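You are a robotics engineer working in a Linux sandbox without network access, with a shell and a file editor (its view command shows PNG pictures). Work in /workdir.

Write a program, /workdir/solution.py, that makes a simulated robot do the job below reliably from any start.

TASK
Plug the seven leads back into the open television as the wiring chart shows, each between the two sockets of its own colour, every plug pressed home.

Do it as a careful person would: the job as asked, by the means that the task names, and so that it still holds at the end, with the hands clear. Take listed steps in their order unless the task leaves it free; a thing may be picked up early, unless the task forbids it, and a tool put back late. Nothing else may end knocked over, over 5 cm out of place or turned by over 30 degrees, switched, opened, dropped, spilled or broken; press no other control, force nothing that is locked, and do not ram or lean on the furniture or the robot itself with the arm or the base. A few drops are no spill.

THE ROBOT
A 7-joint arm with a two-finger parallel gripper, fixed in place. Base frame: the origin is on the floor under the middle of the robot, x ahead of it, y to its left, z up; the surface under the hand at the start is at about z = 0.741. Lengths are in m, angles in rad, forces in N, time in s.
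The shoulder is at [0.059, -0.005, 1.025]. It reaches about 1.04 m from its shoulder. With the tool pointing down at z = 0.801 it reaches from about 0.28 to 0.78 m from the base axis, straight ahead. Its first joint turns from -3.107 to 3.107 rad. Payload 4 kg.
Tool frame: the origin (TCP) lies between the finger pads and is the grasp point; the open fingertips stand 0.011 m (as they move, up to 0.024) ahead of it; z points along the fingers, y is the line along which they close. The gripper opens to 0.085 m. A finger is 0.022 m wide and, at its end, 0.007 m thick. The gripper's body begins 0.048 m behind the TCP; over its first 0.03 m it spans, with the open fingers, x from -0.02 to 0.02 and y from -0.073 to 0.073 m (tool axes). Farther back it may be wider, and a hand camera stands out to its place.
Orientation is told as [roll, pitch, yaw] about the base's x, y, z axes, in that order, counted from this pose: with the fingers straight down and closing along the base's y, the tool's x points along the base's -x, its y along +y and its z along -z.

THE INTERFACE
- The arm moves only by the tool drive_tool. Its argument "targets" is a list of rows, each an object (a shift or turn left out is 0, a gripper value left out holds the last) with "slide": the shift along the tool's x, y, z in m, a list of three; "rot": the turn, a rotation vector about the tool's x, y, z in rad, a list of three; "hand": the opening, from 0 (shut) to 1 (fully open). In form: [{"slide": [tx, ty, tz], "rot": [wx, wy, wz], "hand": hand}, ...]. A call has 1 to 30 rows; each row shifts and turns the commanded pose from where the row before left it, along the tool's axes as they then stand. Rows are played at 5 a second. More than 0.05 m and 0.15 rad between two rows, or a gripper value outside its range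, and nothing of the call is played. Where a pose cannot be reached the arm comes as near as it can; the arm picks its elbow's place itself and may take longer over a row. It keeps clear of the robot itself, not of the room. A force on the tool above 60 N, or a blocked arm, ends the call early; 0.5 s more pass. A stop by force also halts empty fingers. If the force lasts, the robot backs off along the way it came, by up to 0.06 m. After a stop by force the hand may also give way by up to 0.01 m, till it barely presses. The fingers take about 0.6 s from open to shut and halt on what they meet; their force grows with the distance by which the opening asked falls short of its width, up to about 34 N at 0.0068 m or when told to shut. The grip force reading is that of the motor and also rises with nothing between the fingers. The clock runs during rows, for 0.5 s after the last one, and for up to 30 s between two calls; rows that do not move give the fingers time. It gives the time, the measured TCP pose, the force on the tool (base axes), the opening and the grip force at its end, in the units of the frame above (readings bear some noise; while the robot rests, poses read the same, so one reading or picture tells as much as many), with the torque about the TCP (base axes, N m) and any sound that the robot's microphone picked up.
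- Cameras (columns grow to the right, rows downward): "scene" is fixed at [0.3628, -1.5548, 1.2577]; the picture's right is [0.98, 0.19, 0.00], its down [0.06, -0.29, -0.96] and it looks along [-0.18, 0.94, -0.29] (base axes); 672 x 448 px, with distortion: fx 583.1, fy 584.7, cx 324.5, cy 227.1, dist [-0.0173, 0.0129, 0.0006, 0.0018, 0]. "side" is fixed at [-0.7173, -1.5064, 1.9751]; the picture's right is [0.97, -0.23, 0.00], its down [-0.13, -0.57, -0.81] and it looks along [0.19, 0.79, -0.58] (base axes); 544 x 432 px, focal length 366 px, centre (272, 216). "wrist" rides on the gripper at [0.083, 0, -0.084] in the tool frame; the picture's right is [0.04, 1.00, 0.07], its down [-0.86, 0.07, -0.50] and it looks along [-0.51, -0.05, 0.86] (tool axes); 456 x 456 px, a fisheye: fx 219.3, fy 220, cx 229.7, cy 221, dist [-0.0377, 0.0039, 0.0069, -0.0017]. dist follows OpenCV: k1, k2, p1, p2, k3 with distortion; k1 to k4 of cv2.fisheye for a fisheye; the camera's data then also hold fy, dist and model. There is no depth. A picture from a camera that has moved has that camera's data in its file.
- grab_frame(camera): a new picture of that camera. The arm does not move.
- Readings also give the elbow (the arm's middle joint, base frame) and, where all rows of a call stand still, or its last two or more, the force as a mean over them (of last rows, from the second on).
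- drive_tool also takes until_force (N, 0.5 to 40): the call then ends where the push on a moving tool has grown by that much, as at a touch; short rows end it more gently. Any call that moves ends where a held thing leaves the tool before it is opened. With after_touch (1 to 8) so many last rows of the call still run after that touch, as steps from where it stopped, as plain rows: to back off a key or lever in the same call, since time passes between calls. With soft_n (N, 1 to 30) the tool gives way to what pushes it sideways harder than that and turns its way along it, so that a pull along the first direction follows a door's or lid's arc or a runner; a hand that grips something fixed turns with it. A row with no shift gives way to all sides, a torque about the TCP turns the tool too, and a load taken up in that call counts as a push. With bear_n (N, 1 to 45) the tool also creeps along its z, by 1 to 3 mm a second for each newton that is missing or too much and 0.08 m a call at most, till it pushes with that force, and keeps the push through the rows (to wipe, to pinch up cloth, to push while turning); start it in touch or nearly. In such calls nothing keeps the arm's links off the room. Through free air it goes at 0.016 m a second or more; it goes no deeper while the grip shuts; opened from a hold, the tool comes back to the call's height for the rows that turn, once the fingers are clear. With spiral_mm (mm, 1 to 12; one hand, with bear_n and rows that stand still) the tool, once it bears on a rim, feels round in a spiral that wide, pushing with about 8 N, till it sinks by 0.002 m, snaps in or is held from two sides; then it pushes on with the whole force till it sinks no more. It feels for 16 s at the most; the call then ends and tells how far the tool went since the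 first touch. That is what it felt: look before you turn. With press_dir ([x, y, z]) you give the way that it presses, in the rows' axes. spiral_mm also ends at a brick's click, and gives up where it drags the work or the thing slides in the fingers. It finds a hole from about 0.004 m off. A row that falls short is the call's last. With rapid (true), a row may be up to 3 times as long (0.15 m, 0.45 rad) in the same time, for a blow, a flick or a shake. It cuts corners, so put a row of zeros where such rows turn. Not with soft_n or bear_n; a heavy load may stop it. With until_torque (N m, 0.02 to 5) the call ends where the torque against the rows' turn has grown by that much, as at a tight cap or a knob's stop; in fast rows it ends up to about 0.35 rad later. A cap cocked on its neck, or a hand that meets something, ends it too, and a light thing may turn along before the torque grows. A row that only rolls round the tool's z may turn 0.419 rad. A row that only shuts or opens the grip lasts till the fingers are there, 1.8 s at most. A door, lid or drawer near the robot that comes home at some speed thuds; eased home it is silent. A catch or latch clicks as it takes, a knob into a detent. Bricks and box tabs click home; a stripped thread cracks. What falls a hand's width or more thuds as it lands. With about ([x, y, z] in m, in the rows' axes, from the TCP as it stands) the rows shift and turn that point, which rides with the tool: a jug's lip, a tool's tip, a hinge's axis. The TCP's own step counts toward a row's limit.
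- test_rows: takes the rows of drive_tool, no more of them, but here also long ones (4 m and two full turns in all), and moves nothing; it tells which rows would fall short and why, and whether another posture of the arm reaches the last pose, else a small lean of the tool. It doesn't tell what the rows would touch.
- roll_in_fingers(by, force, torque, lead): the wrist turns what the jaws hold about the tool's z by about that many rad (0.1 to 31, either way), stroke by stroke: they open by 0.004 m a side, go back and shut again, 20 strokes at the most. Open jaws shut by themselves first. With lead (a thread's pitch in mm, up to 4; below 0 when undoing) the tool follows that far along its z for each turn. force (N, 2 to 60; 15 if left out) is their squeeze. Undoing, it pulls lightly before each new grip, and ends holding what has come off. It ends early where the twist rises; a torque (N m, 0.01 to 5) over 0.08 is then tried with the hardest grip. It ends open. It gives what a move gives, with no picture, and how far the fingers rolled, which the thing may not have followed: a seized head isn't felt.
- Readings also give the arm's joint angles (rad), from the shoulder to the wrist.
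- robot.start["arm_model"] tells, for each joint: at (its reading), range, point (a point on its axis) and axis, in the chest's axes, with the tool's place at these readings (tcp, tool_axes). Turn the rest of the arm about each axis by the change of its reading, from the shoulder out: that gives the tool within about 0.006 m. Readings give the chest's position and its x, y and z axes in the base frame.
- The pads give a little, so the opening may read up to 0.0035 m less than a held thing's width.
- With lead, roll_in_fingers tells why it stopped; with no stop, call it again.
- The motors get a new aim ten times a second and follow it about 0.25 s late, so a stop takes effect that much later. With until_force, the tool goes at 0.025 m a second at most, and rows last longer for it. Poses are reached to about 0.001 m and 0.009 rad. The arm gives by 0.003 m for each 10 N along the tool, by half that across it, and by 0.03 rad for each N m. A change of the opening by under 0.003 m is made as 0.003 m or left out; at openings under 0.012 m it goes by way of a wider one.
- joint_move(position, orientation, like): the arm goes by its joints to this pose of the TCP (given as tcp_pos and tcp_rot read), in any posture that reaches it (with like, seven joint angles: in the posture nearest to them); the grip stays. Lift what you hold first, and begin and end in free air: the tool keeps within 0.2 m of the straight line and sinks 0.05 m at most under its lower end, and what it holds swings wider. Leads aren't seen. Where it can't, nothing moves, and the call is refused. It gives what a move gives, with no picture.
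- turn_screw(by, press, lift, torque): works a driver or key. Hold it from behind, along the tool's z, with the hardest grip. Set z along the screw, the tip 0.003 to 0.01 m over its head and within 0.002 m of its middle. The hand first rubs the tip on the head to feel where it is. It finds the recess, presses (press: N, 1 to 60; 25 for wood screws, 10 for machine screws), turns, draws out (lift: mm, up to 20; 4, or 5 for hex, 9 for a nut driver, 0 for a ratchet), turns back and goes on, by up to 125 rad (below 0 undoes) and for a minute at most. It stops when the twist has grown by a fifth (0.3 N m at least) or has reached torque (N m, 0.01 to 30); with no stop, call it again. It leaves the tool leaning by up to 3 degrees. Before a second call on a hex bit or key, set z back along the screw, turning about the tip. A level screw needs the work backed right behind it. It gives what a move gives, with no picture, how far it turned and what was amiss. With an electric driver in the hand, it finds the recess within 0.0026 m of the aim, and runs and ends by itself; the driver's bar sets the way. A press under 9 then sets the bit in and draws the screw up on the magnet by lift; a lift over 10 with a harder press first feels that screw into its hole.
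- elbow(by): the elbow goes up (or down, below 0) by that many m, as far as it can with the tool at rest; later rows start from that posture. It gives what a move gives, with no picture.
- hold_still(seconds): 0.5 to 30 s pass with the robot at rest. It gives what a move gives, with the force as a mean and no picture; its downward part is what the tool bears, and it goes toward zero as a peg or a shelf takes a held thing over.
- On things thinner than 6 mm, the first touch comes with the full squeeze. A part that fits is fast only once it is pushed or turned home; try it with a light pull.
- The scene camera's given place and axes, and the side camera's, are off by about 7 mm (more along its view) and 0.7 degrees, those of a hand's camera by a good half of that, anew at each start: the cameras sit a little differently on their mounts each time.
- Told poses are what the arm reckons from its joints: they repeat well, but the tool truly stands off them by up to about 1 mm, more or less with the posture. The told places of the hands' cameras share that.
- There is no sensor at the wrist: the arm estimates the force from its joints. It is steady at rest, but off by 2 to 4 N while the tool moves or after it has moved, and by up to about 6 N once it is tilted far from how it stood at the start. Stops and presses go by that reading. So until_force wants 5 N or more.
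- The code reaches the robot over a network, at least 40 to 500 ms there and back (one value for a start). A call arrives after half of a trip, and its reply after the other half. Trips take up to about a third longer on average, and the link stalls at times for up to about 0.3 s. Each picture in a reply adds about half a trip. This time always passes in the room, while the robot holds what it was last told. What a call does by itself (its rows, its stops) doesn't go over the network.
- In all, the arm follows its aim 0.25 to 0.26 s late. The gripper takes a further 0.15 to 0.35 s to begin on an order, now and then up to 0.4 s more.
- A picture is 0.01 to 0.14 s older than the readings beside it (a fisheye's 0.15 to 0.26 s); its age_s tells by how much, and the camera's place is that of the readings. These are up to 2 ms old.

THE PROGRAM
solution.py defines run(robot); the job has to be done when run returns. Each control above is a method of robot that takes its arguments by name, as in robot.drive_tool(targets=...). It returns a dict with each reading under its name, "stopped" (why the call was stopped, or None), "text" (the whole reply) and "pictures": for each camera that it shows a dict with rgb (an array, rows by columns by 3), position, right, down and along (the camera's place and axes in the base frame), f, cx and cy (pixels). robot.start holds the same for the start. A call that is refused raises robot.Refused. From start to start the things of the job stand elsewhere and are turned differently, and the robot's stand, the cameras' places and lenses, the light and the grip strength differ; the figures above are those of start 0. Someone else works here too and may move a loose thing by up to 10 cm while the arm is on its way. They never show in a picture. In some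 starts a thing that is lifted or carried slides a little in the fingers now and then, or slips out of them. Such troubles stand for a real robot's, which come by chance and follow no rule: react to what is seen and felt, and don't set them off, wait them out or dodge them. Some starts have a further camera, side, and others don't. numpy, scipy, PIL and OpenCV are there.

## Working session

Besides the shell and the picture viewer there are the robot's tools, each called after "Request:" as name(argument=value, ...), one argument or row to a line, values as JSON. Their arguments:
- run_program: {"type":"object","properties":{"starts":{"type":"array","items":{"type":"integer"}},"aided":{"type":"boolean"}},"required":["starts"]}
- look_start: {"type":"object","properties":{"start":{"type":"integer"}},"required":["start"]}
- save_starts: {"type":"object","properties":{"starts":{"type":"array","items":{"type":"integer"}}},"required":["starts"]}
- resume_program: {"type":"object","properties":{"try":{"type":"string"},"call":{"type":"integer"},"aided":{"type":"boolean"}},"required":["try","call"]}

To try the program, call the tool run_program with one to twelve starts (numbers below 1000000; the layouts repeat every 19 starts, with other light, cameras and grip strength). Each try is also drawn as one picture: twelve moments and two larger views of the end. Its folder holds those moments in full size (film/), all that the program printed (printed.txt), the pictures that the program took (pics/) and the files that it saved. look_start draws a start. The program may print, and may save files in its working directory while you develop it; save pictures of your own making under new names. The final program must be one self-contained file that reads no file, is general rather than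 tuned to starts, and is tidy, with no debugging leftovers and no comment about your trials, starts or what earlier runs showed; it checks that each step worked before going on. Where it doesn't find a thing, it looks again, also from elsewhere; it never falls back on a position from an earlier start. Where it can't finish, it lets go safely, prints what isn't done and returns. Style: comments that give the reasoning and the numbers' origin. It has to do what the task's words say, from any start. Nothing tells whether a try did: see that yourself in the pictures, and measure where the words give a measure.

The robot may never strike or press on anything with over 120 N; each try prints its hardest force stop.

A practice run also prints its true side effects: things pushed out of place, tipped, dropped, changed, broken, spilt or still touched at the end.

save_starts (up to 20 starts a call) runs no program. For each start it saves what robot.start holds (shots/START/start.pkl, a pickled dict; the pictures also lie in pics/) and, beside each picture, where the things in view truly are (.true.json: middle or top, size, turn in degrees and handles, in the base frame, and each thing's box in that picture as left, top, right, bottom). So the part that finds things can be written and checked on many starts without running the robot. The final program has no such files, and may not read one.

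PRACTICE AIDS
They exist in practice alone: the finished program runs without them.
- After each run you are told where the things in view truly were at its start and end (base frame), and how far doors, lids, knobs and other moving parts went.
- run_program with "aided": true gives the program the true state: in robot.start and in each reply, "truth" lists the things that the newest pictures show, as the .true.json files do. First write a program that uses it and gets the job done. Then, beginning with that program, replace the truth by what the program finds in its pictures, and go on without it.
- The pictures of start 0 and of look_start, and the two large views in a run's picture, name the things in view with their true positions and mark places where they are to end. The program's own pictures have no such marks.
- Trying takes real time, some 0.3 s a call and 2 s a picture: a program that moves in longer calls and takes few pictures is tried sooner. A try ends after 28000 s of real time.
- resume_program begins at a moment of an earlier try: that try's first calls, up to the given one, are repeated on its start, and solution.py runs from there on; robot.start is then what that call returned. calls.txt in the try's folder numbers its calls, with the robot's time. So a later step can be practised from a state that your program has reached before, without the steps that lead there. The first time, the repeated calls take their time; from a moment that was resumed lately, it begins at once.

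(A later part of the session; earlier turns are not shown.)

```bash
cd /workdir; cat src/p6_job.py
```

```text
# ---------------------------------------------------------------------------
# Looking round
# ---------------------------------------------------------------------------

# Socket tops over the floor, to a centimetre: the told bench height and the television's.
NOMINAL_HEIGHT = 0.741 - BENCH_Z
# Merits of a fit: it is worth a closer look, it is taken for a plug, it surely is one.
FAINT_MERIT, LEAST_MERIT, SURE_MERIT = -0.25, 0.0, 0.5


def viewpoint(target, distance, yaw, pitch):
    """The hand's pose that has a target a little above the picture's middle, clear of the pads."""
    R = tool_axes((0, pitch, yaw))
    return Pose(target - R @ ((0.083, 0, -0.084) + distance * np.array([-0.2, 0, 0.98])), R)


class Lead:
    def __init__(self, name, sockets, paint):
        self.name, self.sockets, self.paint = name, sockets, paint
        self.seated = []        # the sockets that hold its plugs
        self.loose = []         # the poses of its other plugs, as far as they are known
        self.cord = None        # its cord, if that has been traced
        self.hidden = False     # whether a loose plug is only inferred from that
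        self.burdens = []       # places where other leads lie across it
        self.mirages = []       # places that seemed to hold one of its plugs, but did not
        self.misses = 0         # how often it has had its turn since a plug last went in
        self.detour = DETOUR    # what laying it down elsewhere costs at present

    @property
    def done(self):
        return len(self.seated) == 2

    @property
    def course(self):
        """All known points of it, from plug to plug."""
        cord = self.cord.points if self.cord else []
        return np.reshape([*(plug.p for plug in self.loose), *cord], (-1, 3))

    def moved(self, loose=()):
        """Forgets how it lay. With no guess at its loose plugs, they will be searched for."""
        self.loose, self.cord, self.hidden, self.burdens = list(loose), None, False, []


class Scout:
    """Keeps the picture of the room and the leads up to date, with the wrist's camera."""

    def __init__(self, arm):
        self.arm, self.room, self.leads = arm, None, []
        self.lookouts = []      # (view, the television's pose then) from the survey
        self.overview = None    # the latest view of all the television

    def look(self):
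        view = self.arm.look()
        view.blank_chart(self.room.chart)
        return view

    def look_from(self, poses):
        self.room.furnish(self.leads)
        return [self.look() for pose in poses if self.arm.get_ready([pose], self.room)]

    def survey(self):
        """Finds the television, the chart and the leads, and calibrates the camera on the way."""
        arm = self.arm
        far = [View(arm.robot.start['pictures']['wrist'], arm.pose, arm.opening, arm.mount)]
        high = NOMINAL_HEIGHT + 0.28        # 5 cm over the chart, wherever that stands
        arm.grip(0.034)
        for x, y in ((0.4, -0.08), (0.4, -0.2), (0.4, 0.04), (0.32, -0.08), (0.5, -0.08),
                     (0.36, 0.25), (0.36, -0.4), (0.4, -0.12)):
            arm.follow([arm.pose.shifted(max(high - arm.pose.p[2], 0) * UP)])
            pose = Pose((x, y, high), tool_axes((0, 0.2, np.pi)))
            if not arm.move_joints(pose, NEUTRAL):
                arm.follow([pose])
            far.append(arm.look())
            tv = find_tv(far[-4:], NOMINAL_HEIGHT)
            near = tv and self.views_all_round(tv)
            fit = near and calibrate(near, tv)
            if fit:
                break
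        else:
            raise Setback('the television and its sockets are not to be made out')
        tv, arm.mount = fit
        wiring, bench = socket_colours(near, tv), bench_tint(near, tv)
        self.room = Room(tv, find_chart(far + near, tv, wiring) or self.room.chart)
        tints = {name: colour for name, (_, colour) in wiring.items()}
        self.leads = [Lead(name, pair, Paint(name, tints, bench))
                      for name, (pair, _) in wiring.items()]
        self.leads.sort(key=lambda lead: SOCKET_TURNS[lead.sockets].sum())
        self.lookouts, self.overview = [(view, tv) for view in near], near[0]
        DBGS('scene', tv=tv, chart=self.room.chart, mount=arm.mount, wiring=wiring, bench=bench)
        for view in near:
            view.blank_chart(self.room.chart)
        self.search(near)

    def views_all_round(self, tv):
        """Pictures of the sockets with the wrist turned and tilted every way."""
        # Until the chart is found, it is taken to stand right behind the television.
        self.room = Room(tv, tv * Pose((0.15, 0, BENCH_Z), turn((0, -CHART_SLOPE, 0))))
        poses = [viewpoint(tv.out((0, y, 0)), distance, azimuth(tv.p) + quarters * np.pi / 2, pitch)
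                 for y, distance, quarters, pitch in (
                     (0, 0.33, 2, 0.3), (-0.1, 0.27, 3, 0.4), (0.1, 0.27, 3, -0.1),
                     (0.1, 0.27, 2, 0.6), (-0.1, 0.27, 2, 0.6),
                     (-0.1, 0.27, 1, -0.1), (0.1, 0.27, 1, 0.4))]
        return [self.arm.look() for pose in poses
                if self.arm.get_ready([self.room.raised(pose)], self.room)]

    def bench_views(self, variant):
        """Pictures of the bench round the television; each variant looks from other sides."""
        yaw = np.pi + (0, 0.8, -0.8)[variant % 3]
        places = self.room.tv.out([(x, y, BENCH_Z) for x, y in (
            (0.15, 0.36), (-0.08, 0.36), (-0.08, -0.34), (0.15, -0.34))])
        return self.look_from([self.room.raised(viewpoint(place, 0.3, azimuth(place) + yaw, 0.35))
                               for place in places])

    def tv_views(self, lookouts):
        return self.look_from([self.room.tv * tv.inverse() * view.tool for view, tv in lookouts])

    def close_views(self, plug, variant):
        """Pictures of a plug from three sides, as low as the hand may go."""
        room, choices = self.room, []
        room.furnish(self.leads)
        for rank, yaw in enumerate(np.roll([np.pi, 2.1, -2.1, 1.0, -1.0], -variant)):
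            R, poses = tool_axes((0, 0, azimuth(plug.p) + yaw)), []
            # The fingers stay beside the plug, where they do not hide it.
            for shift in ((-0.04, 0.1, 0), (-0.15, 0, 0), (-0.04, -0.1, 0)):
                pose = eased(Pose(plug.p + R @ shift + 0.07 * UP, R))
                while room.air_under(pose.out(room.hull)).min() < 0.04 or room.brushing([pose] * 2):
                    pose = pose.shifted(0.01 * UP)
                if room.passable([pose] * 2) and len(self.arm.kinematics.postures(pose)) > 5:
                    poses.append(pose)
            nearness = sum(0.4 + plug.p[2] - pose.p[2] for pose in poses)
            choices.append((nearness - 0.02 * rank, poses))
        return self.look_from(max(choices, key=lambda choice: choice[0])[1])

    def plug_near(self, views, lead, around, reach, least, hint=None):
        """The surest further loose plug of a lead that the views show, or None.

        Boards and sockets have the leads' colours too, so the 'hint' where its cord ends counts.
        """
        tv, best = self.room.tv, None
        anchors = tv.out(SOCKETS[lead.seated])
        known = [*(anchors + 0.015 * UP), *(plug.p for plug in lead.loose), *lead.mirages]
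        places = [place for place in plug_candidates(views, lead.paint, tv, around, reach, known)
                  if (np.linalg.norm(anchors - place, axis=1) < lead.paint.length + 0.03).all()]
        for place in places[:7] + ([hint.p] if hint else []):
            odd = oddness(tv, place, anchors, lead.paint.length)
            merit, plug = fit_plug(views, lead.paint, odd, place)
            if hint:
                merit += 0.15 if hint.gap(plug)[0] < 0.035 else -0.35
            is_socket = np.linalg.norm(tv.out(SOCKETS - 0.005 * UP) - plug.p, axis=1).min() < 0.013
            is_known = any(np.linalg.norm(plug.p - p) < 0.02 for p in known)
            if merit > least and not is_socket and not is_known:
                least, best = merit, self.at_rest(plug)
            if least > SURE_MERIT:
                break
        DBG('   found', lead.name, least, best and (tv.into(best.p) * 1e3).round(), hint and (tv.into(hint.p) * 1e3).round())
        return best

    def at_rest(self, plug):
        """Evens out the noise of a fit where the plug plainly lies flat on the ground."""
        flat = Pose(plug.p, turn(azimuth(plug.R[:, 0]) * UP))
        resting = put_on_ground(flat, self.room)
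        if abs(plug.R[2, 2]) > np.cos(0.12) and flat.gap(resting)[0] < 3 * MM:
            return flat.toward(resting, 0.4)
        return plug

    def trace(self, lead, views):
        """Traces a lead's cord from its known plugs; from only one, says where the other is."""
        plugs = [seat(self.room.tv, k, 0) for k in lead.seated] + lead.loose[::-1]
        air_under = self.room.air_under_cord
        lead.cord = trace_cord(views, lead.paint, air_under, *plugs) if plugs else None
        return plug_ending(lead.cord) if len(plugs) == 1 else None

    def spot(self, lead, views):
        """Searches all the bench for a lead's loose plugs and its cord."""
        middle = self.room.bench.out((0.08, 0, 0))
        for _ in range(2 - len(lead.seated)):
            hint = self.trace(lead, views)
            plug = self.plug_near(views, lead, middle, (0.35, 0.58), FAINT_MERIT, hint)
            if plug or lead.seated:
                lead.loose.append(plug or hint)
        self.trace(lead, views)

    def search(self, views=None):
        """Looks all round for the leads whose whereabouts are not known, if there are any."""
        lost = [lead for lead in self.leads if not lead.done and not lead.loose]
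        if not lost:
            return
        views = views or self.tv_views(self.lookouts[:5])
        views = views + self.bench_views(max(lead.misses for lead in lost))
        for lead in lost:
            self.spot(lead, views)
        free = [lead for lead in self.leads if lead.cord and not lead.seated]
        for lead in free:
            # Where two cords cross, the upper one shows.
            crossings = [(other, overlap(other.cord.points, lead.cord.points, 1.5 * MM))
                         for other in free if other is not lead]
            lead.burdens = [
                points.mean(0) for other, points in crossings if len(points)
                and showing(views, other.paint, points) > 0.5 * showing(views, lead.paint, points)]
        DBGS('search', n=len(views), leads={x.name: (list(x.seated), list(x.loose), x.cord and list(x.cord), list(x.burdens)) for x in self.leads})

    def stray(self):
        """A lead that lies loose on the television, where others would tie it in, or None."""
        for lead in self.leads:
            over_tv = (np.abs(self.room.tv.into(lead.course)[:, :2]) < TV_HALF - 0.01).all(1)
            if not lead.seated and lead.misses < 4 and over_tv.sum() > 2 \
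                    and pinning_corner(lead, self.room.tv) is None:
                return lead
        return None

    def inspect(self, lead, plug):
        """Finds a plug, and its neighbours, anew from close by, since they may have been moved."""
        lead.loose.remove(plug)
        views, traced_in = [], [self.overview]
        for _ in range(2):
            views = self.close_views(plug, lead.misses)
            traced_in += views
            hint = self.trace(lead, traced_in) if lead.seated else None
            seen = self.plug_near(views, lead, plug.p, (0.11, 0.11), LEAST_MERIT, hint)
            DBGS('inspect', name=lead.name, n=len(views), guess=plug, found=[seen] if seen else [], seated=list(lead.seated), cord=lead.cord and list(lead.cord))
            DBG('   seen', lead.name, len(views), [(self.room.tv.into(q.p) * 1e3).round(1) for q in [plug, seen] if q], seen and DBGypr(self.room.tv.inverse() * seen), seen and DBGT(lead.name, seen))
            if not seen and not hint:
                lead.mirages.append(plug.p)
                lead.moved()
                raise Setback('its plug is not where it was expected')
            expected, plug = plug, seen or hint
            if plug.gap(expected)[0] < (0.09 if seen else 0.04):
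                break
        lead.loose.append(plug)
        lead.hidden = not seen
        self.trace(lead, traced_in)
        for other in self.leads:
            for near in [q for q in other.loose if other is not lead and q.gap(plug)[0] < 0.07]:
                other.loose.remove(near)
                other.loose.append(
                    self.plug_near(views, other, near.p, (0.06, 0.06), LEAST_MERIT) or near)
        return plug

    def follow_tv(self):
        """Checks from above that the television, which lies loose, is where it was."""
        for lookout in [self.lookouts[0]] * 3:
            views = self.tv_views([lookout])
            self.overview = views[0] if views else self.overview
            shift = views and tv_shift(*lookout, views[0], self.room.tv)
            DBG('   tv shift', shift and shift.p * 1e3, shift and rotvec(shift.R)[2])
            # The arm's own reckoning is off by up to a millimetre.
            if not shift or np.abs(shift.out(SOCKETS) - SOCKETS).max() < 1.5 * MM:
                break
            self.room.tv = self.room.tv * shift

    def level_tv(self):
        """Notes that the television has come down flat, off the cord that it lay on."""
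        tv = self.room.tv
        drop = np.abs(tv.R[2, :2]) @ TV_HALF
        self.room.lay_tv(Pose(tv.p - drop * UP, turn(azimuth(tv.R[:, 0]) * UP)))

    def check_sockets(self):
        """Looks whether a plug has come out again: its socket's slot then shows."""
        self.follow_tv()
        views = self.tv_views(self.lookouts)
        # An open slot matches its pattern by 0.8 or more, a seated plug's black boot by up to 0.68.
        slots = collections.Counter(
            k for view in views for k, _ in sight_slots(view, self.room.tv, 2 * MM, 0.75))
        DBGS('check', n=len(views), seated=[k for lead in self.leads for k in lead.seated])
        DBG('slots', dict(slots))
        for lead in self.leads:
            if any(slots[k] >= 2 for k in lead.seated):
                lead.seated = [k for k in lead.seated if slots[k] < 2]
                lead.moved()
```

```bash
cd /workdir; sed -n 296,362p src/p5_plan.py; cat src/p4_arm.py
```

```text
def awkwardness(lying, room):
    """How badly a place suits a loose plug. It should be even, on the bench (which may end 2 cm
    in front of the television), in easy reach and away from the chart.
    """
    patch = lying.p + plane_grid(0.03, 0.03, 0.005) @ turn(azimuth(lying.R[:, 0]) * UP).T
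    air = room.air_under(patch)
    return (6 * np.mean(air < air.max() - 0.005) + 1.0 * (np.ptp(air) > 0.005)
            + 150 * max(-0.095 - room.bench.into(lying.p)[0], 0)
            + 20 * max(abs(np.hypot(*lying.p[:2]) - 0.53) - 0.15, 0)
            + 100 * max(0.05 - room.off_chart(patch).min(), 0))


def put_on_ground(plug, room):
    return plug.shifted(-room.air_under(plug.out(PLUG_HULL)).min() * UP)


# Where the free plug of a carried lead is to touch down, and the pose that it comes to rest in.
Drape = collections.namedtuple('Drape', 'cost landing lying')


def settled(way, fall, room):
    """Where the free plug comes to rest when a cord is laid out some way from its socket.

    Returns how far off the television's edge is that way, and the plug's pose. The cord's arch
    falls to the left (fall 1) or the right. As it is springy, it then draws the plug back to
    0.16 m, or to that edge, and turns it (figures measured on these leads).
    """
    start, along = room.tv.into(way.p), way.R[:, 0] @ room.tv.R
    edge = ((TV_HALF - start[:2] * np.sign(along[:2])) / (np.abs(along[:2]) + 1e-6)).min()
    aside = fall * np.interp(edge, (0.12, 0.16), (0.045, 0.025))
    pitch = np.interp(edge, (0.05, 0.105, 0.135), (0.14, 0.31, 0.45))
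    lying = way * Pose((np.clip(edge + 0.03, 0.16, 0.205), aside, 0), attitude(-9 * aside, pitch))
    return edge, put_on_ground(lying, room)


def drapes(first, second, fall, room):
    """Ways to lay a lead out from the first socket toward a side of the television.

    Laid out along the slot, the cord is not twisted. Its arch falls away from the leaning hand,
    to the side 'fall' of the x axis. If the cord veers a little that way, the free plug stays flat.
    """
    tv = room.tv
    for side, veer in itertools.product((1, -1), np.radians(range(-30, 31, 6))):
        way = tv * Pose(SOCKETS[first], turn((side * np.pi / 2 + veer) * UP))
        edge, lying = settled(way, -fall * side, room)
        swing = abs(wrap(azimuth(way.into(tv.out(SOCKETS[second])))))
        cost = ((veer + 0.15 * side * fall) / 0.22) ** 2 + 0.3 * swing + 5.0 * (edge > 0.18)
        cost += 100 * max(0.04 - passing(way.p, way.out((0.2, 0, 0)), room.arches), 0)
        # The plug touches down 45 mm beyond the cord's reach and is then drawn into line.
        landing = way.out((0.245, 0, BENCH_Z + BODY_HALF[1]))
        cost += 150 * max(-0.11 - room.bench.into(landing)[0], 0)
        yield Drape(cost + awkwardness(lying, room), landing, lying)


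def perches(plug, first, length, room):
    """Where the hand can lay a plug whose cord is anchored in the first socket.

    Yields the cost, the pose to lay it in and the pose that it comes to rest in. The arch falls
    back to the side that it lies on now, and turns the plug as before.
    """
    anchor = room.tv.out(SOCKETS[first])
    askew = turn(np.clip(wrap(azimuth(plug.R[:, 0]) - azimuth(plug.p - anchor)), -0.55, 0.55) * UP)
    for angle in np.radians(range(0, 360, 12)):
        way = Pose(anchor, turn(angle * UP))
        edge, lying = settled(way, 0, room)
        place = way.nudged([length - 0.015, 0, 0, 0, 0, 0])
        if edge > length - 0.045:       # the cord does not reach down to the bench
# ---------------------------------------------------------------------------
# The arm
# ---------------------------------------------------------------------------

# Every joint mid-range: the hand points down from well above the bench, its camera ahead.
NEUTRAL = [0.0, 0.1, 0.0, 1.6, 0.0, 1.3, 0.0]
# With less bend than this, a small move of the hand swings the elbow far.
STRAIGHT_ELBOW = 0.25


class Setback(Exception):
    """A step did not work out."""


def in_steps(path, shift, angle):
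    """The poses after the first along a path, at most a shift and an angle apart."""
    steps = []
    for a, b in zip(path, path[1:]):
        distance, turned = a.gap(b)
        n = int(np.ceil(max(distance / shift, turned / angle, 1e-6)))
        steps += [a.toward(b, (i + 1) / n) for i in range(n)]
    return steps


def as_rows(poses):
    steps = [a.inverse() * b for a, b in zip(poses, poses[1:])]
    return [{'slide': step.p.tolist(), 'rot': rotvec(step.R).tolist()} for step in steps]


class Kinematics:
    """The told arm model, worked for many postures at once."""

    def __init__(self, start):
        model = start['arm_model']
        chest = Pose(start['chest position'], np.array(start['chest axes']).T)
        self.at = np.array(model['at'])
        self.low, self.high = np.array(model['range']).T
        self.points = chest.out(model['point'])
        self.axes = unit(np.array(model['axis']) @ chest.R.T)
        self.tool = chest * Pose(model['tcp'], np.array(model['tool_axes']).T)
        self.skew = np.cross(np.eye(3), self.axes[:, None])     # for Rodrigues' formula
        self.skew_twice = self.skew @ self.skew

    def spans(self, pose):
        """Whether the elbow can bend as a hand pose needs: a quick first test of reach."""
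        shoulder, elbow, wrist = self.points[1::2]
        upper, lower, span = np.linalg.norm(
            [elbow - shoulder, wrist - elbow, pose.out(self.tool.into(wrist)) - shoulder], axis=1)
        cosine = (span ** 2 - upper ** 2 - lower ** 2) / (2 * upper * lower)
        return np.cos(self.high[3] - 0.08) < cosine < np.cos(STRAIGHT_ELBOW + 0.08)

    def forward(self, q):
        """Tool place and axes, and a point on each joint's axis with its direction."""
        angle = (q - self.at)[..., None, None]
        spins = np.eye(3) + np.sin(angle) * self.skew + (1 - np.cos(angle)) * self.skew_twice
        R, point = np.tile(np.eye(3), (len(q), 1, 1)), np.tile(self.points[0], (len(q), 1))
        points, axes = [], []
        for j, link in enumerate(np.diff(np.vstack([self.points, self.tool.p]), axis=0)):
            points.append(point)
            axes.append(R @ self.axes[j])
            R = R @ spins[:, j]
            point = point + R @ link
        return point, R @ self.tool.R, np.stack(points, 1), np.stack(axes, 1)

    def step(self, q, pose):
        """One least-motion step toward a pose; also how far off it was before (m)."""
        p, R, points, axes = self.forward(q)
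        lever = 0.3         # the hand's length, to weigh turns against shifts
        error = np.hstack([pose.p - p, lever * rotvec(pose.R @ R.transpose(0, 2, 1))])
        J = np.concatenate([np.cross(axes, p[:, None] - points), lever * axes], -1)
        dq = (J @ np.linalg.solve(J.transpose(0, 2, 1) @ J + 1e-5 * np.eye(6), error[..., None]))
        dq = dq[..., 0] / np.maximum(np.abs(dq).max(1) / 0.5, 1)
        return q + dq, np.linalg.norm(error, axis=1)

    def postures(self, pose):
        """A spread of postures that reach a pose."""
        q = np.random.default_rng(0).uniform(self.low, self.high, (60, 7)) * 0.8
        q[:, 0], q[:, 1] = azimuth(pose.p) + 0.5 * q[:, 0], 0.6 * np.abs(q[:, 1])
        for _ in range(25):
            q, off = self.step(q, pose)
            q = np.clip(q, self.low + 0.05, self.high - 0.05)
        return q[off < MM]

    def margins(self, q, path, room):
        """For each starting posture, the least room (rad) that is left along a path.

        The arm follows rows by least joint motion, so where it ends up can be foreseen, except
        close to a straight wrist. Below 0 the path fails. 1 cm off an obstacle counts 0.1 rad.
        """
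        margin = np.full(len(q), 0.5)
        for pose in in_steps(path, 0.03, 0.1):
            if not (margin > -0.05).any():
                break
            before, (q, _) = q, self.step(q, pose)
            points = self.forward(q)[2]
            margin = np.min([margin, (q - self.low).min(1), (self.high - q).min(1),
                             0.5 - np.abs(q - before).max(1), 0.1 + 0.5 * np.abs(q[:, 5]),
                             q[:, 3] - STRAIGHT_ELBOW, 10 * room.arm_clearance(points, pose)], 0)
        return margin


class Arm:
    """Moves the robot and keeps its last readings."""

    def __init__(self, robot):
        self.robot, self.state = robot, robot.start
        self.kinematics = Kinematics(robot.start)
        self.mount = np.zeros(6)    # how far the wrist camera sits off its told place
        self.sounds = ''            # what has been heard lately

    @property
    def pose(self):
        return Pose(self.state['tcp_pos'], tool_axes(self.state['tcp_rot']))

    @property
    def joints(self):
        return np.array(self.state['joint angles'])

    @property
    def opening(self):
        return self.state['grip_width']

    @property
    def holds(self):
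        # Shut pads read nothing when they are empty, and 2 mm on a cord.
        return self.opening > MM

    @property
    def force(self):
        return np.array(self.state['ft_force'])

    def drive(self, rows, **options):
        """Plays rows; False if something stopped them."""
        try:
            self.state = self.robot.drive_tool(targets=rows, **options)
        except self.robot.Refused as refusal:
            raise Setback(f'a move was refused ({refusal})') from refusal
        self.sounds += str(self.state.get('heard') or '')
        return not self.state['stopped']

    def follow(self, path, pace=1.0, guard=None):
        """Goes through poses in straight lines; False if stopped, as by 'guard' newtons more."""
        steps = in_steps([self.pose] + path, 0.045 * pace, 0.14 * pace)     # within a row's limits
        rows = as_rows([self.pose] + steps)
        options = {'until_force': guard} if guard else {}
        if not all(self.drive(rows[i:i + 30], **options) for i in range(0, len(rows), 30)):
            return False
        # A row out of reach falls short without a word.
        distance, angle = self.pose.gap(path[-1])
        return distance < 0.015 and angle < 0.06

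    def grip(self, opening):
        self.drive([{'hand': min(opening / 0.085, 1.0)}, {}])

    def look(self):
        # A fisheye picture is up to 0.26 s old, so the hand has to stand that long first.
        self.drive([{}])
        picture = self.robot.grab_frame(camera='wrist')['pictures']['wrist']
        return View(picture, self.pose, self.opening, self.mount)

    def margin_from_here(self, path, room):
        return self.kinematics.margins(self.joints[None], [self.pose] + path, room)[0]

    def postures_for(self, path, room):
        """(margin, posture) for starting a path from above: roomy and near ones first."""
        above = room.above(path[0])
        q = self.kinematics.postures(above)
        if not len(q):
            return []
        margins = self.kinematics.margins(q, [above] + path, room)
        merit = np.minimum(margins, 0.35) * (1 - 0.08 * np.abs(q - self.joints).max(1))
        return [(margins[k], q[k]) for k in np.argsort(-merit) if margins[k] > 0]

    def move_joints(self, pose, posture):
        """Goes by the joints to a pose, in a posture like the given one; False if refused."""
        try:
            self.state = self.robot.joint_move(
                position=pose.p.tolist(), orientation=tool_rpy(pose.R).tolist(), like=list(posture))
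        except self.robot.Refused:
            DBG('   refused', posture)
            return False
        return True

    def change_posture(self, posture, room):
        """Goes by the joints to a posture, unless the hand would sweep the cords or the chart."""
        p, R = self.kinematics.forward(np.linspace(self.joints, posture, 12))[:2]
        swing = list(map(Pose, p, R))
        aloft = room.raised(self.pose).gap(self.pose)[0] < 0.06
        return aloft and room.passable(swing) and self.move_joints(swing[-1], posture)

    def go_neutral(self, room):
        """Goes to the neutral posture, backing off from the chart if the swing needs the room."""
        # From a hand's length away, the chart is not what hinders the swing.
        while not self.change_posture(NEUTRAL, room) and room.off_chart(self.pose.p) < 0.3:
            back = room.raised(self.pose).shifted(-0.07 * room.tv.R[:, 0])
            clear = room.passable([self.pose, back]) and self.margin_from_here([back], room) > 0
            if not (clear and self.follow([back])):
                break

    def get_ready(self, path, room):
        """Takes the empty hand to a path's start, in a posture that can follow all of it."""
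        def direct():
            way = room.way(self.pose, path[0])
            clear = room.passable([self.pose] + way)
            return self.margin_from_here(way + path, room) if clear else -1, way

        margin, way = direct()
        if margin < 0.15:
            better = [q for m, q in self.postures_for(path, room) if m > 1.3 * margin]
            DBG('   posture', margin, len(better))
            if better:
                self.rise(room)
                if not any(self.change_posture(q, room) for q in better[:6]):
                    self.go_neutral(room)
                    self.change_posture(better[0], room)
                margin, way = direct()
        # The arm has a joint to spare, with which it gets round a limit that it only grazes.
        return margin > -0.05 and self.follow(way)

    def rise(self, room):
        """Goes up to travelling height, or as far as the joints allow."""
        for share, top in itertools.product((1, 0.6, 0.3), (room.above, room.raised)):
            up = self.pose.toward(top(self.pose), share)
            if self.margin_from_here([up], room) > 0 and room.passable([self.pose, up]):
                return self.follow([up])
        # Left to itself the arm comes as near as it can, and its spare joint may get it there.
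        up = room.raised(self.pose)
        return room.passable([self.pose, up]) and self.follow([up], 0.5, 15)
```

```bash
cd /workdir; cat src/p2_scene.py; cat t65.py; cat ed.py
```

```text
# ---------------------------------------------------------------------------
# Pictures, the television and the chart
# ---------------------------------------------------------------------------

# Errors in height to allow for: the stand's height and the camera's place along its view may each
# be a centimetre off, which changes the scale of all that is seen.
RISES = (0.0, -0.011, 0.011, -0.022, 0.022)


class View:
    """One picture of the wrist's fisheye camera, with the hand's pose when it was taken."""

    def __init__(self, picture, tool, opening, mount):
        self.rgb = np.asarray(picture['rgb'], np.float32)
        self.focal = np.array([picture['f'], picture.get('fy', picture['f'])])
        self.centre = np.array([picture['cx'], picture['cy']])
        self.dist = picture['dist']
        u, _, vt = np.linalg.svd(np.array([picture[k] for k in ('right', 'down', 'along')]).T)
        self.told = Pose(picture['position'], u @ vt)
        self.tool, self.opening = tool, opening
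        self.camera = self.told.nudged(mount)
        self.free = self._free_pixels()
        self.striking = unlike(self.rgb, cv2.medianBlur(np.uint8(self.rgb), 61))

    def project(self, points):
        q = self.camera.into(points)
        r = np.hypot(q[..., 0], q[..., 1]) + 1e-12
        t = np.minimum(np.arctan2(r, q[..., 2]), 1.5)
        k, t2 = self.dist, t * t
        bent = t * (1 + t2 * (k[0] + t2 * (k[1] + t2 * (k[2] + t2 * k[3]))))
        return q[..., :2] * (bent / r)[..., None] * self.focal + self.centre

    def _free_pixels(self):
        """1 where the picture shows the room: inside the lens's circle and beside the hand."""
        free = np.zeros(self.rgb.shape[:2], np.uint8)
        rim = self.project(self.camera.out((np.tan(1.11), 0, 1)))       # the lens sees 130 degrees
        cv2.circle(free, self.centre.astype(int), int(rim[0] - self.centre[0]), 1, -1)
        for low, high in hand_boxes(self.opening)[:9]:
            self._blank(free, self.tool.out(box_surface(low, high, 0.02)))
        return free.astype(np.float32)

    def _blank(self, mask, points):
        pixels = np.round(self.project(points)).astype(np.int32)
        cv2.fillConvexPoly(mask, cv2.convexHull(pixels), 0)

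    def blank_chart(self, chart):
        """Leaves out the chart and its stand, tile by tile since the lens bends it."""
        tile = np.array([CHART_HEIGHT / 4, CHART_HALF_WIDTH / 3, 0])
        for corner in itertools.product(range(4), range(-3, 3), [0]):
            face = chart.out(box_surface(corner * tile, corner * tile + tile, 1))
            self._blank(self.free, np.vstack([face, face * (1, 1, 0) + chart.p * UP]))

    def sample(self, points):
        """Colours at a grid of points, and whether they are in sight."""
        pixels = self.project(points)
        return look_up(self.rgb, pixels), look_up(self.free, pixels) > 0.99


def look_up(image, pixels):
    return cv2.remap(image, pixels.astype(np.float32), None, cv2.INTER_LINEAR)


def tint(rgb):
    """Two colour ratios, which shade leaves alone, and the brightness, all as logarithms.

    The 12 grey levels added keep the grain of dark pixels from looking like colour.
    """
    r, g, b = np.moveaxis(np.log(np.asarray(rgb, np.float32) + 12), -1, 0)
    return np.stack([(r - g) * 0.707, (r + g - 2 * b) * 0.408, (r + g + b) / 3], -1)


def pattern_of(rgb):
    """A picture made ready for matching: tints, the brightness played down as steel glares."""
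    return tint(cv2.GaussianBlur(np.float32(rgb), (0, 0), 1)) * np.float32([1, 1, 0.3])


def tv_drawing(step, parts):
    """Parts of the television as seen from above, rows along x and columns along y."""
    grid = plane_grid(0.135, 0.218, step) / MM
    rgb = np.full(grid.shape, STEEL, np.float32)
    for x0, x1, y0, y1, _, colour in parts:
        rgb[((grid[..., :2] >= (x0, y0)) & (grid[..., :2] <= (x1, y1))).all(-1)] = colour
    return rgb


def plane_picture(views, points):
    """The views merged on a plane, the nearest counting most; grey where none sees it."""
    total, weights = 0.15, 0.001
    for view in views:
        rgb, seen = view.sample(points)
        weight = (seen / np.linalg.norm(points - view.camera.p, axis=-1) ** 6)[..., None]
        total, weights = total + rgb * weight, weights + weight
    return pattern_of(total / weights)


def best_match(picture, pattern):
    """Best correlation of a pattern, and its offset in pixels from the picture's middle."""
    scores = cv2.matchTemplate(picture, pattern, cv2.TM_CCOEFF_NORMED)
    peak = np.unravel_index(scores.argmax(), scores.shape)
    return scores.max(), np.array(peak) - (np.array(scores.shape) - 1) / 2


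def find_tv(views, height):
    """The television's pose to about a centimetre, anywhere in reach, or None."""
    step, middle = 5 * MM, np.array([0.5, 0.0, height])
    picture = plane_picture(views, middle - 0.012 * UP + plane_grid(0.7, 0.7, step))
    drawing, size, found = pattern_of(tv_drawing(step, TV_PARTS)), len(picture), []
    for degrees in range(-60, 61, 2):
        spin = cv2.getRotationMatrix2D((size // 2, size // 2), -degrees, 1)
        turned = cv2.warpAffine(picture, spin, (size, size), borderMode=cv2.BORDER_REFLECT)
        score, offset = best_match(turned[20:-20, 20:-20], drawing)
        R = turn(np.radians(degrees) * UP)
        found.append((score, Pose(middle + R[:, :2] @ offset * step, R)))
    # The chart shows the same shapes, but only the real thing has slots.
    for (_, tv), rise in itertools.product(sorted(found, key=lambda f: -f[0])[:20], RISES):
        counts = sorted(len(sight_slots(view, tv.shifted(rise * UP), 18 * MM)) for view in views)
        DBG('tv', rise, counts)
        if sum(counts[-2:]) >= 8:
            return tv
    return None


def find_chart(views, tv, wiring):
    """The pose of the chart that shows this wiring, or None. The hand has to stay off it."""
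    step, found = 5 * MM, []
    drawing = 0.5 * tv_drawing(step / CHART_SCALE, TV_PARTS[2:8]) + 70     # printed in pastel
    middle = (np.array(drawing.shape[:2]) - 1) / 2
    for name, (pair, _) in wiring.items():
        ends = np.round(middle + SOCKETS[pair, :2] * CHART_SCALE / step).astype(int)[:, ::-1]
        cv2.line(drawing, ends[0], ends[1], COLOURS[name])
        for end in ends:
            cv2.rectangle(drawing, end - (2, 1), end + (2, 1), COLOURS[name], -1)
    drawing = pattern_of(drawing)
    strip = plane_grid(len(drawing) // 2 * step, 0.4, step) + (CHART_MIDDLE, 0, 0)

    def try_plane(back, yaw):
        chart = tv * Pose((back, 0, BENCH_Z), turn(yaw * UP) @ turn((0, -CHART_SLOPE, 0)))
        score, offset = best_match(plane_picture(views, chart.out(strip)), drawing)
        found.append((score, back, yaw, chart.shifted(chart.R[:, 1] * offset[1] * step)))

    for back, yaw in itertools.product(np.arange(0.14, 0.36, 0.015), np.arange(-0.4, 0.41, 0.1)):
        try_plane(back, yaw)
    _, back, yaw, _ = max(found, key=lambda f: f[0])
    for i, j in itertools.product(range(-2, 3), repeat=2):
        try_plane(back + 0.004 * i, yaw + 0.025 * j)
    score, back, yaw, chart = max(found, key=lambda f: f[0])
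    DBG('chart score', score, back, yaw, tv.into(chart.p))
    return chart if score > 0.35 else None


def slot_pattern(step):
    """A socket's top: a dark slot, 6 mm by 9 to 13 mm, in a lighter block."""
    grid = np.abs(plane_grid(8 * MM, 10 * MM, step)) / MM
    slot = np.clip(3.5 - grid[..., 0], 0, 1) * np.clip((7 - grid[..., 1]) / 3, 0, 1)
    return cv2.GaussianBlur((1 - slot).astype(np.float32), (0, 0), 0.8 * MM / step)


def sight_slots(view, tv, reach, likeness=0.55):
    """(socket number, pixel) for the slots seen within reach of where they are expected."""
    step = 0.5 * MM
    pattern = slot_pattern(step)
    patch = plane_grid(8 * MM + reach, 10 * MM + reach, step)
    maps = {}
    for k, socket in enumerate(SOCKETS):
        rgb, seen = view.sample(tv.out(socket + patch))
        ray = view.camera.p - tv.out(socket)
        if seen.all() and np.linalg.norm(ray) < 0.45 and unit(ray)[2] > 0.55:
            maps[k] = cv2.matchTemplate(rgb.max(-1), pattern, cv2.TM_CCOEFF_NORMED)
    if not maps:
        return []
    # All slots of one picture are off by nearly the same, which rules out look-alikes.
    shared = sum(cv2.GaussianBlur(np.maximum(m, 0) ** 2, (0, 0), 2) for m in maps.values())
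    rows, cols = np.indices(shared.shape)
    row, col = np.unravel_index(shared.argmax(), shared.shape)
    near = np.hypot(rows - row, cols - col) * step < 4 * MM
    sightings = []
    for k, m in maps.items():
        i, j = np.unravel_index((m * near).argmax(), m.shape)
        if m[i, j] < likeness or min(i, j) == 0 or max(i, j) == len(m) - 1:
            continue
        peak = np.array([i + vertex(*m[i - 1:i + 2, j]), j + vertex(*m[i, j - 1:j + 2])])
        offset = np.append((peak - (len(m) - 1) / 2) * step, 0)
        sightings.append((k, view.project(tv.out(SOCKETS[k] + offset))))
    return sightings


def vertex(before, at, after):
    """Where the parabola through three samples peaks, counted from the middle one."""
    return np.clip(0.5 * (after - before) / np.maximum(2 * at - before - after, 1e-6), -1, 1)


def calibrate(views, tv):
    """Fits the television's pose and the camera's offset on its mount to the slots seen.

    The told camera is several millimetres off, a slot forgives half of one. Views with the
    wrist turned different ways tell the two unknowns apart. Returns (tv, mount), or None.
    """
    def place(x):
        for view in views:
            view.camera = view.told.nudged(x[:6])
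        return tv.nudged(x[6:])

    def misfit(x):
        slots = place(x).out(SOCKETS)
        errors = [view.project(slots[[k for k, _ in seen]]) - [pixel for _, pixel in seen]
                  for view, seen in zip(views, sightings) if seen]
        return np.append(np.concatenate(errors), 10 * x[:6])

    # The fit begins at the height and turn at which the most slots are seen.
    x = max((np.array([0] * 8 + [rise, 0, 0, yaw]) for rise in RISES for yaw in (0, -0.025, 0.025)),
            key=lambda x: sum(len(sight_slots(view, place(x), 24 * MM, 0.7)) for view in views))
    for reach, tolerance in ((24, 3), (12, 1.5), (6, 0.5), (3, 0.25)):      # mm and pixels
        sightings = [sight_slots(view, place(x), reach * MM) for view in views]
        if sum(len(seen) >= 3 for seen in sightings) < 4:
            return None
        fit = least_squares(misfit, x, loss='cauchy', f_scale=tolerance, x_scale=MM)
        x = fit.x
        DBG('cal', [len(s) for s in sightings], np.median(np.abs(fit.fun)), x * 1e3)
    # A wrong fit can suit a few views well. The right one finds half of all slots, and several
    # in every view but perhaps one.
    counts = sorted(len(sight_slots(view, place(x), 2 * MM)) for view in views)
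    DBG('counts', counts)
    sound = np.median(np.abs(fit.fun)) < 0.4 and counts[1] >= 5 and np.mean(counts) >= 7
    return (place(x), x[:6]) if sound else None


def hues(tints):
    """Tints with their strength evened out, since a bright light washes colours out."""
    strength = np.linalg.norm(tints[:, :2], axis=1, keepdims=True) + 0.2    # white stays near 0
    return np.hstack([tints[:, :2] / strength, tints[:, 2:]])


def socket_colours(views, tv):
    """Names the sockets by their colour: {name: (its two socket numbers, their tint)}."""
    top = MM * np.array([[(x, y, 0) for x in (-7, 7.5) for y in range(-8, 9, 2)]])
    tints = []
    for socket in SOCKETS:
        samples = [view.sample(tv.out(socket + top)) for view in views]
        seen = np.array([np.median(tint(rgb[0]), 0) for rgb, free in samples if free.all()])
        # Glare only ever adds light, so the darker half of the views shows the paint itself.
        tints.append(np.median(seen[seen[:, 2] <= np.median(seen[:, 2])], 0))
    tints = np.array(tints)
    wanted = np.repeat(tint(list(COLOURS.values())), 2, axis=0)
    _, order = linear_sum_assignment(((hues(wanted)[:, None] - hues(tints)) ** 2).sum(-1))
    return {name: (list(pair), tints[pair].mean(0))
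            for name, pair in zip(COLOURS, order.reshape(-1, 2))}


def bench_tint(views, tv):
    """The bench's colour, from the strips beside the television."""
    strips = np.hstack([plane_grid(0.1, 0.06, 0.01) + (0, y, BENCH_Z) for y in (-0.32, 0.32)])
    samples = [view.sample(tv.out(strips)) for view in views]
    return np.median(tint(np.vstack([rgb[seen] for rgb, seen in samples])), 0)


def tv_shift(before, tv_before, now, tv):
    """How the television has moved, in its own frame, between two like views; or None."""
    grid = plane_grid(0.25, 0.33, MM) + (0, 0, -0.011)
    on_tv = np.uint8((np.abs(grid[..., :2]) < (0.13, 0.21)).all(-1))
    sift, features = cv2.SIFT_create(), []
    for view, frame, mask in ((before, tv_before, on_tv), (now, tv, 1)):
        rgb, seen = view.sample(frame.out(grid))
        features.append(sift.detectAndCompute(np.uint8(rgb.mean(-1)), np.uint8(seen * mask)))
    (old, old_marks), (new, new_marks) = features
    if min(len(old), len(new)) < 10:
        return None
    pairs = np.float32([(old[a.queryIdx].pt, new[a.trainIdx].pt)
                        for a, b in cv2.BFMatcher().knnMatch(old_marks, new_marks, 2)
                        if a.distance < 0.7 * b.distance])
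    if len(pairs) < 10:
        return None
    places = np.float32(pairs[..., ::-1] + grid[0, 0, :2] / MM)
    move, agree = cv2.estimateAffinePartial2D(places[:, 0].copy(), places[:, 1].copy(),
                                              ransacReprojThreshold=1.5)
    if move is None or agree.sum() < 10:
        return None
    return Pose((*(move[:, 2] * MM), 0), turn(np.arctan2(move[1, 0], move[0, 0]) * UP))


"""Where the slot is seen from the hover pose against where the plug went in."""
from d import *
import core,re
core.DBG=lambda *a:None
def slot_offset(view,tv,k,reach=9*MM):
    step=0.5*MM; rgb,seen=view.sample(tv.out(SOCKETS[k]+plane_grid(8*MM+reach,10*MM+reach,step)))
    m=cv2.matchTemplate(rgb.max(-1),slot_pattern(step),cv2.TM_CCOEFF_NORMED); i,j=np.unravel_index(m.argmax(),m.shape)
    return m[i,j],(np.array([i,j])-(len(m)-1)/2)*0.5,seen.mean(),rgb
rows=[];ims=[]
for d in sorted(glob.glob('runs/03[03]_start*')+glob.glob('runs/027_start*')):
    r=Run(d[5:]); tv=r.tv
    for e in r.ev:
        if e['tag']=='state': tv=e['tv']
        if e['tag']=='held': held=e['seen']
        if e['tag']=='press':
            k=int(np.linalg.norm(tv.out(SOCKETS)-e['home'].p,axis=1).argmin()); v=r.view(e['pic']); s,o,f,rgb=slot_offset(v,tv,k); top=e['top']
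            rows.append([int(d.split('start')[1]),k,held.R[0,0]>0,s,*o,f,np.nan,np.nan]); ims.append(lab(cv2.resize(rgb,None,fx=1.3,fy=1.3),'%.2f'%s))
        if e['tag']=='pushed' and e['snapped']: rows[-1][-2:]=((e['pose'].p-top.p)@tv.R*1e3)[:2]
A=np.array(rows,float); np.save('v/hover.npy',A)
for c in (1,0):
    B=A[A[:,2]==c]; print('camera under' if c else 'cord side',len(B),'score',np.percentile(B[:,3],[0,5,25,50,75,100]).round(2),'failed',np.isnan(B[:,7]).sum())
    G=B[(B[:,3]>0.75)&~np.isnan(B[:,7])]
    if len(G): print(len(G),'seen mean/std',G[:,4:6].mean(0),G[:,4:6].std(0),'went',G[:,7:].mean(0),G[:,7:].std(0),'diff',(G[:,7:]-G[:,4:6]).std(0))
print(A[(A[:,3]>0.7)&((np.abs(A[:,4:6]).max(1)>1.9))].round(2))
o=np.argsort(A[:,3]); ims=[ims[i] for i in o[np.linspace(0,len(o)*0.5,64).astype(int)]]
cv2.imwrite('v/m.png',np.vstack([np.hstack(ims[i:i+16]) for i in range(0,64,16)])[...,::-1])
def sub(path, old, new):
    path='/workdir/src/'+{'1':'p1_model','2':'p2_scene','3':'p3_plugs','4':'p4_arm','5':'p5_plan','6':'p6_job','7':'p7_job'}.get(str(path),path)+'.py'
    s=open(path).read(); assert s.count(old)==1,(path,old,s.count(old)); open(path,'w').write(s.replace(old,new))
def cut(path, a, b, new):
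    path='/workdir/src/'+{'1':'p1_model','2':'p2_scene','3':'p3_plugs','4':'p4_arm','5':'p5_plan','6':'p6_job','7':'p7_job'}.get(str(path),path)+'.py'
    s=open(path).read(); i=s.index(a); j=s.index(b,i+1) if b else len(s); open(path,'w').write(s[:i]+new+s[j:])
```

```bash
cd /workdir; cat src/p1_model.py
```

```text
"""Plugs seven leads into an open television, each between the two sockets of its colour.

All seeing is done with the wrist camera: the fixed ones are too far off for a 12 mm plug.

1. Survey. The television is found by its boards. Its slots then serve to calibrate the camera,
   and its sockets' colours give the wiring. The chart and the leads are located.
2. Take. A plug is looked at from close by and taken from behind. As it lies flat and has to go in
   upright, the hand slants against it. A planner picks the grasp, the socket and the arm's posture.
3. Carry. With a lead's first plug, the cord is laid out so that the second will be easy to take.
   A plug that cannot be plugged in from where it lies is first laid down somewhere better.
4. Press. The plug is seen once more in the fingers, feels for the slot, and is pressed with up to
   about 50 N until it is heard to snap.
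5. Check. At the end no slot may be left showing. A step that fails makes the hand put down what
   it holds, and the lead has another turn.

Lengths are in metres, angles in radians and forces in newtons, unless they are marked otherwise.
"""
import collections
import contextlib
import copy
import functools
import itertools

import cv2
import numpy as np
from scipy.linalg import block_diag
from scipy.optimize import least_squares, linear_sum_assignment
from scipy.spatial.transform import Rotation

MM = 1e-3
UP = np.array([0.0, 0.0, 1.0])


# ---------------------------------------------------------------------------
# Poses
# ---------------------------------------------------------------------------

def unit(v):
    return v / (np.linalg.norm(v, axis=-1, keepdims=True) + 1e-12)


def turn(rotvec):
    return Rotation.from_rotvec(rotvec).as_matrix()


def rotvec(R):
    return Rotation.from_matrix(R).as_rotvec()


def shortest_turn(a, b):
    """The turn that takes the unit vector a to b."""
    return turn(unit(np.cross(a, b)) * np.arccos(np.clip(np.dot(a, b), -1, 1)))


def heading(angle):
    return np.array([np.cos(angle), np.sin(angle), 0.0])


def azimuth(v):
    return np.arctan2(v[1], v[0])


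def wrap(angle):
    return (angle + np.pi) % (2 * np.pi) - np.pi


class Pose:
    """A rigid frame: origin p, and its axes as the columns of R."""

    def __init__(self, p, R):
        self.p, self.R = np.array(p, float), np.array(R, float)

    def out(self, points):
        return np.asarray(points) @ self.R.T + self.p

    def into(self, points):
        return (np.asarray(points) - self.p) @ self.R

    def __mul__(self, other):
        return Pose(self.out(other.p), self.R @ other.R)

    def inverse(self):
        return Pose(-self.p @ self.R, self.R.T)

    def shifted(self, by):
        return Pose(self.p + by, self.R)

    def nudged(self, x):
        """Shifted by x[:3] and turned by x[3:], both in its own axes."""
        return self * Pose(x[:3], turn(x[3:6]))

    def gap(self, other):
        """Distance and angle to another pose."""
        return np.linalg.norm(self.p - other.p), np.linalg.norm(rotvec(self.R.T @ other.R))

    def toward(self, other, share):
        return Pose(self.p + share * (other.p - self.p),
                    self.R @ turn(share * rotvec(self.R.T @ other.R)))


# The interface counts roll, pitch and yaw from this tool orientation.
TOOL_AT_ZERO = np.diag([-1.0, 1.0, -1.0])


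def tool_axes(rpy):
    return Rotation.from_euler('xyz', rpy).as_matrix() @ TOOL_AT_ZERO


def tool_rpy(R):
    return Rotation.from_matrix(R @ TOOL_AT_ZERO).as_euler('xyz')


# ---------------------------------------------------------------------------
# Shapes of the things, triangulated from wrist pictures. Where they stand is
# found anew in every run.
# ---------------------------------------------------------------------------

# Television frame: origin in the middle, level with the socket tops, x toward the chart,
# y to the left. Every socket's slot runs along y.
BENCH_Z = -40.5 * MM
SOCKETS = MM * np.array([
    (-75, -193, 0), (30, -155, 0), (-98, -45, 0), (-25, -105, 0), (-98, 35, 0), (-25, -48, 0),
    (30, 62, 0), (30, -48, 0), (112, -10, 0), (58, -100, 0), (112, 85, 0), (50, 152, 0),
    (-98, 192, 0), (-12, 152, 0)])
# Sockets are filled from the middle outward, so that no lead is laid out across a finished one.
SOCKET_TURNS = np.repeat([6, 1, 0, 2, 3, 4, 5], 2)
SOCKET_HALF, TV_HALF = MM * np.array([(10.5, 12.0), (135, 218)])

# Rough colours: they only name the sockets, whose true shades then tell the leads apart.
COLOURS = {
    'white': (200, 200, 200), 'yellow': (200, 170, 40), 'green': (35, 110, 50),
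    'red': (165, 35, 35), 'blue': (30, 65, 150), 'pink': (205, 130, 165), 'brown': (95, 60, 35)}

# The television's other parts as boxes: x from, x to, y from, y to, top (mm), rough colour.
DARK, STEEL, BOARD, ORANGE = (45, 45, 50), (170, 175, 185), (45, 105, 60), (175, 110, 55)
TV_PARTS = [
    (-135, 135, -218, 218, -15, DARK), (-127, 127, -211, 211, -15, STEEL),      # case, back plate
    (-47, 82, -175, -26, -11, BOARD), (-43, 77, 40, 175, -11, ORANGE),          # main, power board
    (97, 127, -139, 60, -11, BOARD), (-120, -50, -209, -179, -11, BOARD),       # panel, key board
    (-117, -78, -154, -72, -2, DARK), (-117, -78, 64, 146, -2, DARK),           # speakers
    (-39, -20, -165, -140, -2, STEEL), (1, 25, -115, -88, -3, DARK),            # tuner, heat sink
    (-34, -11, 97, 119, 2, DARK), (9, 34, 93, 121, 3, DARK),                    # coil, transformer
    (54, 68, 93, 120, 2, STEEL), (-28, -18, 48, 73, 1, STEEL),                  # sink, capacitors
    (63, 73, -143, -133, 1, STEEL), (63, 73, -55, -45, 1, STEEL)]               # capacitors

# The chart leans back at 60 degrees and shows the television at 0.905 of its size, the
# drawing's middle 0.139 m up the slope. Chart frame: x up the slope from the lower edge.
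CHART_SLOPE = np.radians(60)
CHART_HEIGHT, CHART_HALF_WIDTH = 0.31, 0.22
CHART_SCALE, CHART_MIDDLE = 0.905, 0.139

# Plug frame: origin in the middle of the body, x toward the metal tip, y across its width,
# z across its thickness. The tip is 8 or 12 mm wide; a black boot leads into the cord.
BODY_HALF = MM * np.array([10.0, 9.0, 6.0])
TIP_LENGTH, BOOT_LENGTH = 8 * MM, 4 * MM
# The cords from boot to boot: a typical one, and each by its colour.
CORD_LENGTH, CORD_RADIUS = 0.22, 2 * MM
CORD_LENGTHS = {'white': 0.236, 'yellow': 0.216, 'green': 0.234, 'red': 0.233, 'blue': 0.228,
                'pink': 0.213, 'brown': 0.217}


def attitude(yaw, pitch, roll=0.0):
    """A plug's axes; a pitch above 0 puts its tip down."""
    return Rotation.from_euler('ZYX', (yaw, pitch, roll)).as_matrix()


def fingertip(opening):
    """How far the fingertips stand ahead of the TCP: they swing on 57 mm links."""
    return -0.032 + np.sqrt(0.0571 ** 2 - (opening / 2 - 0.0049) ** 2)


def hand_boxes(opening):
    """The hand as boxes (low corner, high corner) in the tool frame, the two pads first."""
    g, tip = opening / 2, fingertip(opening)
    finger = [((-0.011, g, tip - 0.038), (0.011, g + 0.0075, tip)),                  # pad
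              ((-0.0135, g + 0.002, tip - 0.05), (0.0135, g + 0.018, tip - 0.02)),   # its carrier
              ((-0.0195, g, tip - 0.068), (0.0195, g + 0.033, tip - 0.039)),         # finger joints
              ((-0.0195, 0.006, -0.09), (0.0195, max(0.063, g + 0.033), tip - 0.066))]  # links
    boxes = []
    for low, high in finger:
        boxes += [(low, high), ((low[0], -high[1], low[2]), (high[0], -low[1], high[2]))]
    return np.array(boxes + [
        ((-0.03, -0.04, -0.08), (0.03, 0.04, -0.063)),           # palm
        ((-0.04, -0.043, -0.16), (0.04, 0.043, -0.08)),          # body
        ((-0.056, -0.02, -0.113), (-0.03, 0.02, -0.08)),         # box on the back
        ((0.03, -0.02, -0.116), (0.1, 0.02, -0.08)),             # camera and bracket
        ((0.03, -0.045, -0.16), (0.084, 0.045, -0.131))])        # module on the wrist


def box_surface(low, high, step):
    """Points at most a step apart all over a box."""
    ticks = [np.linspace(a, b, int(np.ceil((b - a) / step)) + 1) for a, b in zip(low, high)]
    points = np.stack(np.meshgrid(*ticks, indexing='ij'), -1).reshape(-1, 3)
    return points[(np.isclose(points, low) | np.isclose(points, high)).any(1)]


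def plane_grid(half_x, half_y, step):
    """Points of the plane z = 0, rows along x and columns along y, centred on the origin."""
    nx, ny = int(round(half_x / step)), int(round(half_y / step))
    x, y = np.mgrid[-nx:nx + 1, -ny:ny + 1] * step
    return np.stack([x, y, 0 * x], -1)


def tv_boxes():
    """All of the television as boxes (low corner, high corner) in its own frame."""
    boxes = [((x0 * MM, y0 * MM, BENCH_Z), (x1 * MM, y1 * MM, top * MM))
             for x0, x1, y0, y1, top, _ in TV_PARTS]
    boxes += [((*(s[:2] - SOCKET_HALF), BENCH_Z), (*(s[:2] + SOCKET_HALF), 0)) for s in SOCKETS]
    return np.array(boxes)


TV_BOXES = tv_boxes()


def tilted(tv):
    """Whether the television leans by more than the arm's reckoning errs: it lies on a cord."""
    return np.hypot(*tv.R[2, :2]) > 0.0045


def ground_height(points, tv):
    """Height of the bench or the television under points, all in the television's frame."""
    slope = tv.R[2, :2] * tilted(tv)
    height = BENCH_Z - points[..., :2] @ slope - np.abs(slope) @ TV_HALF
    for low, high in TV_BOXES:
        over = ((points[..., :2] >= low[:2]) & (points[..., :2] <= high[:2])).all(-1)
        height = np.where(over, np.maximum(height, high[2]), height)
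    return height
```

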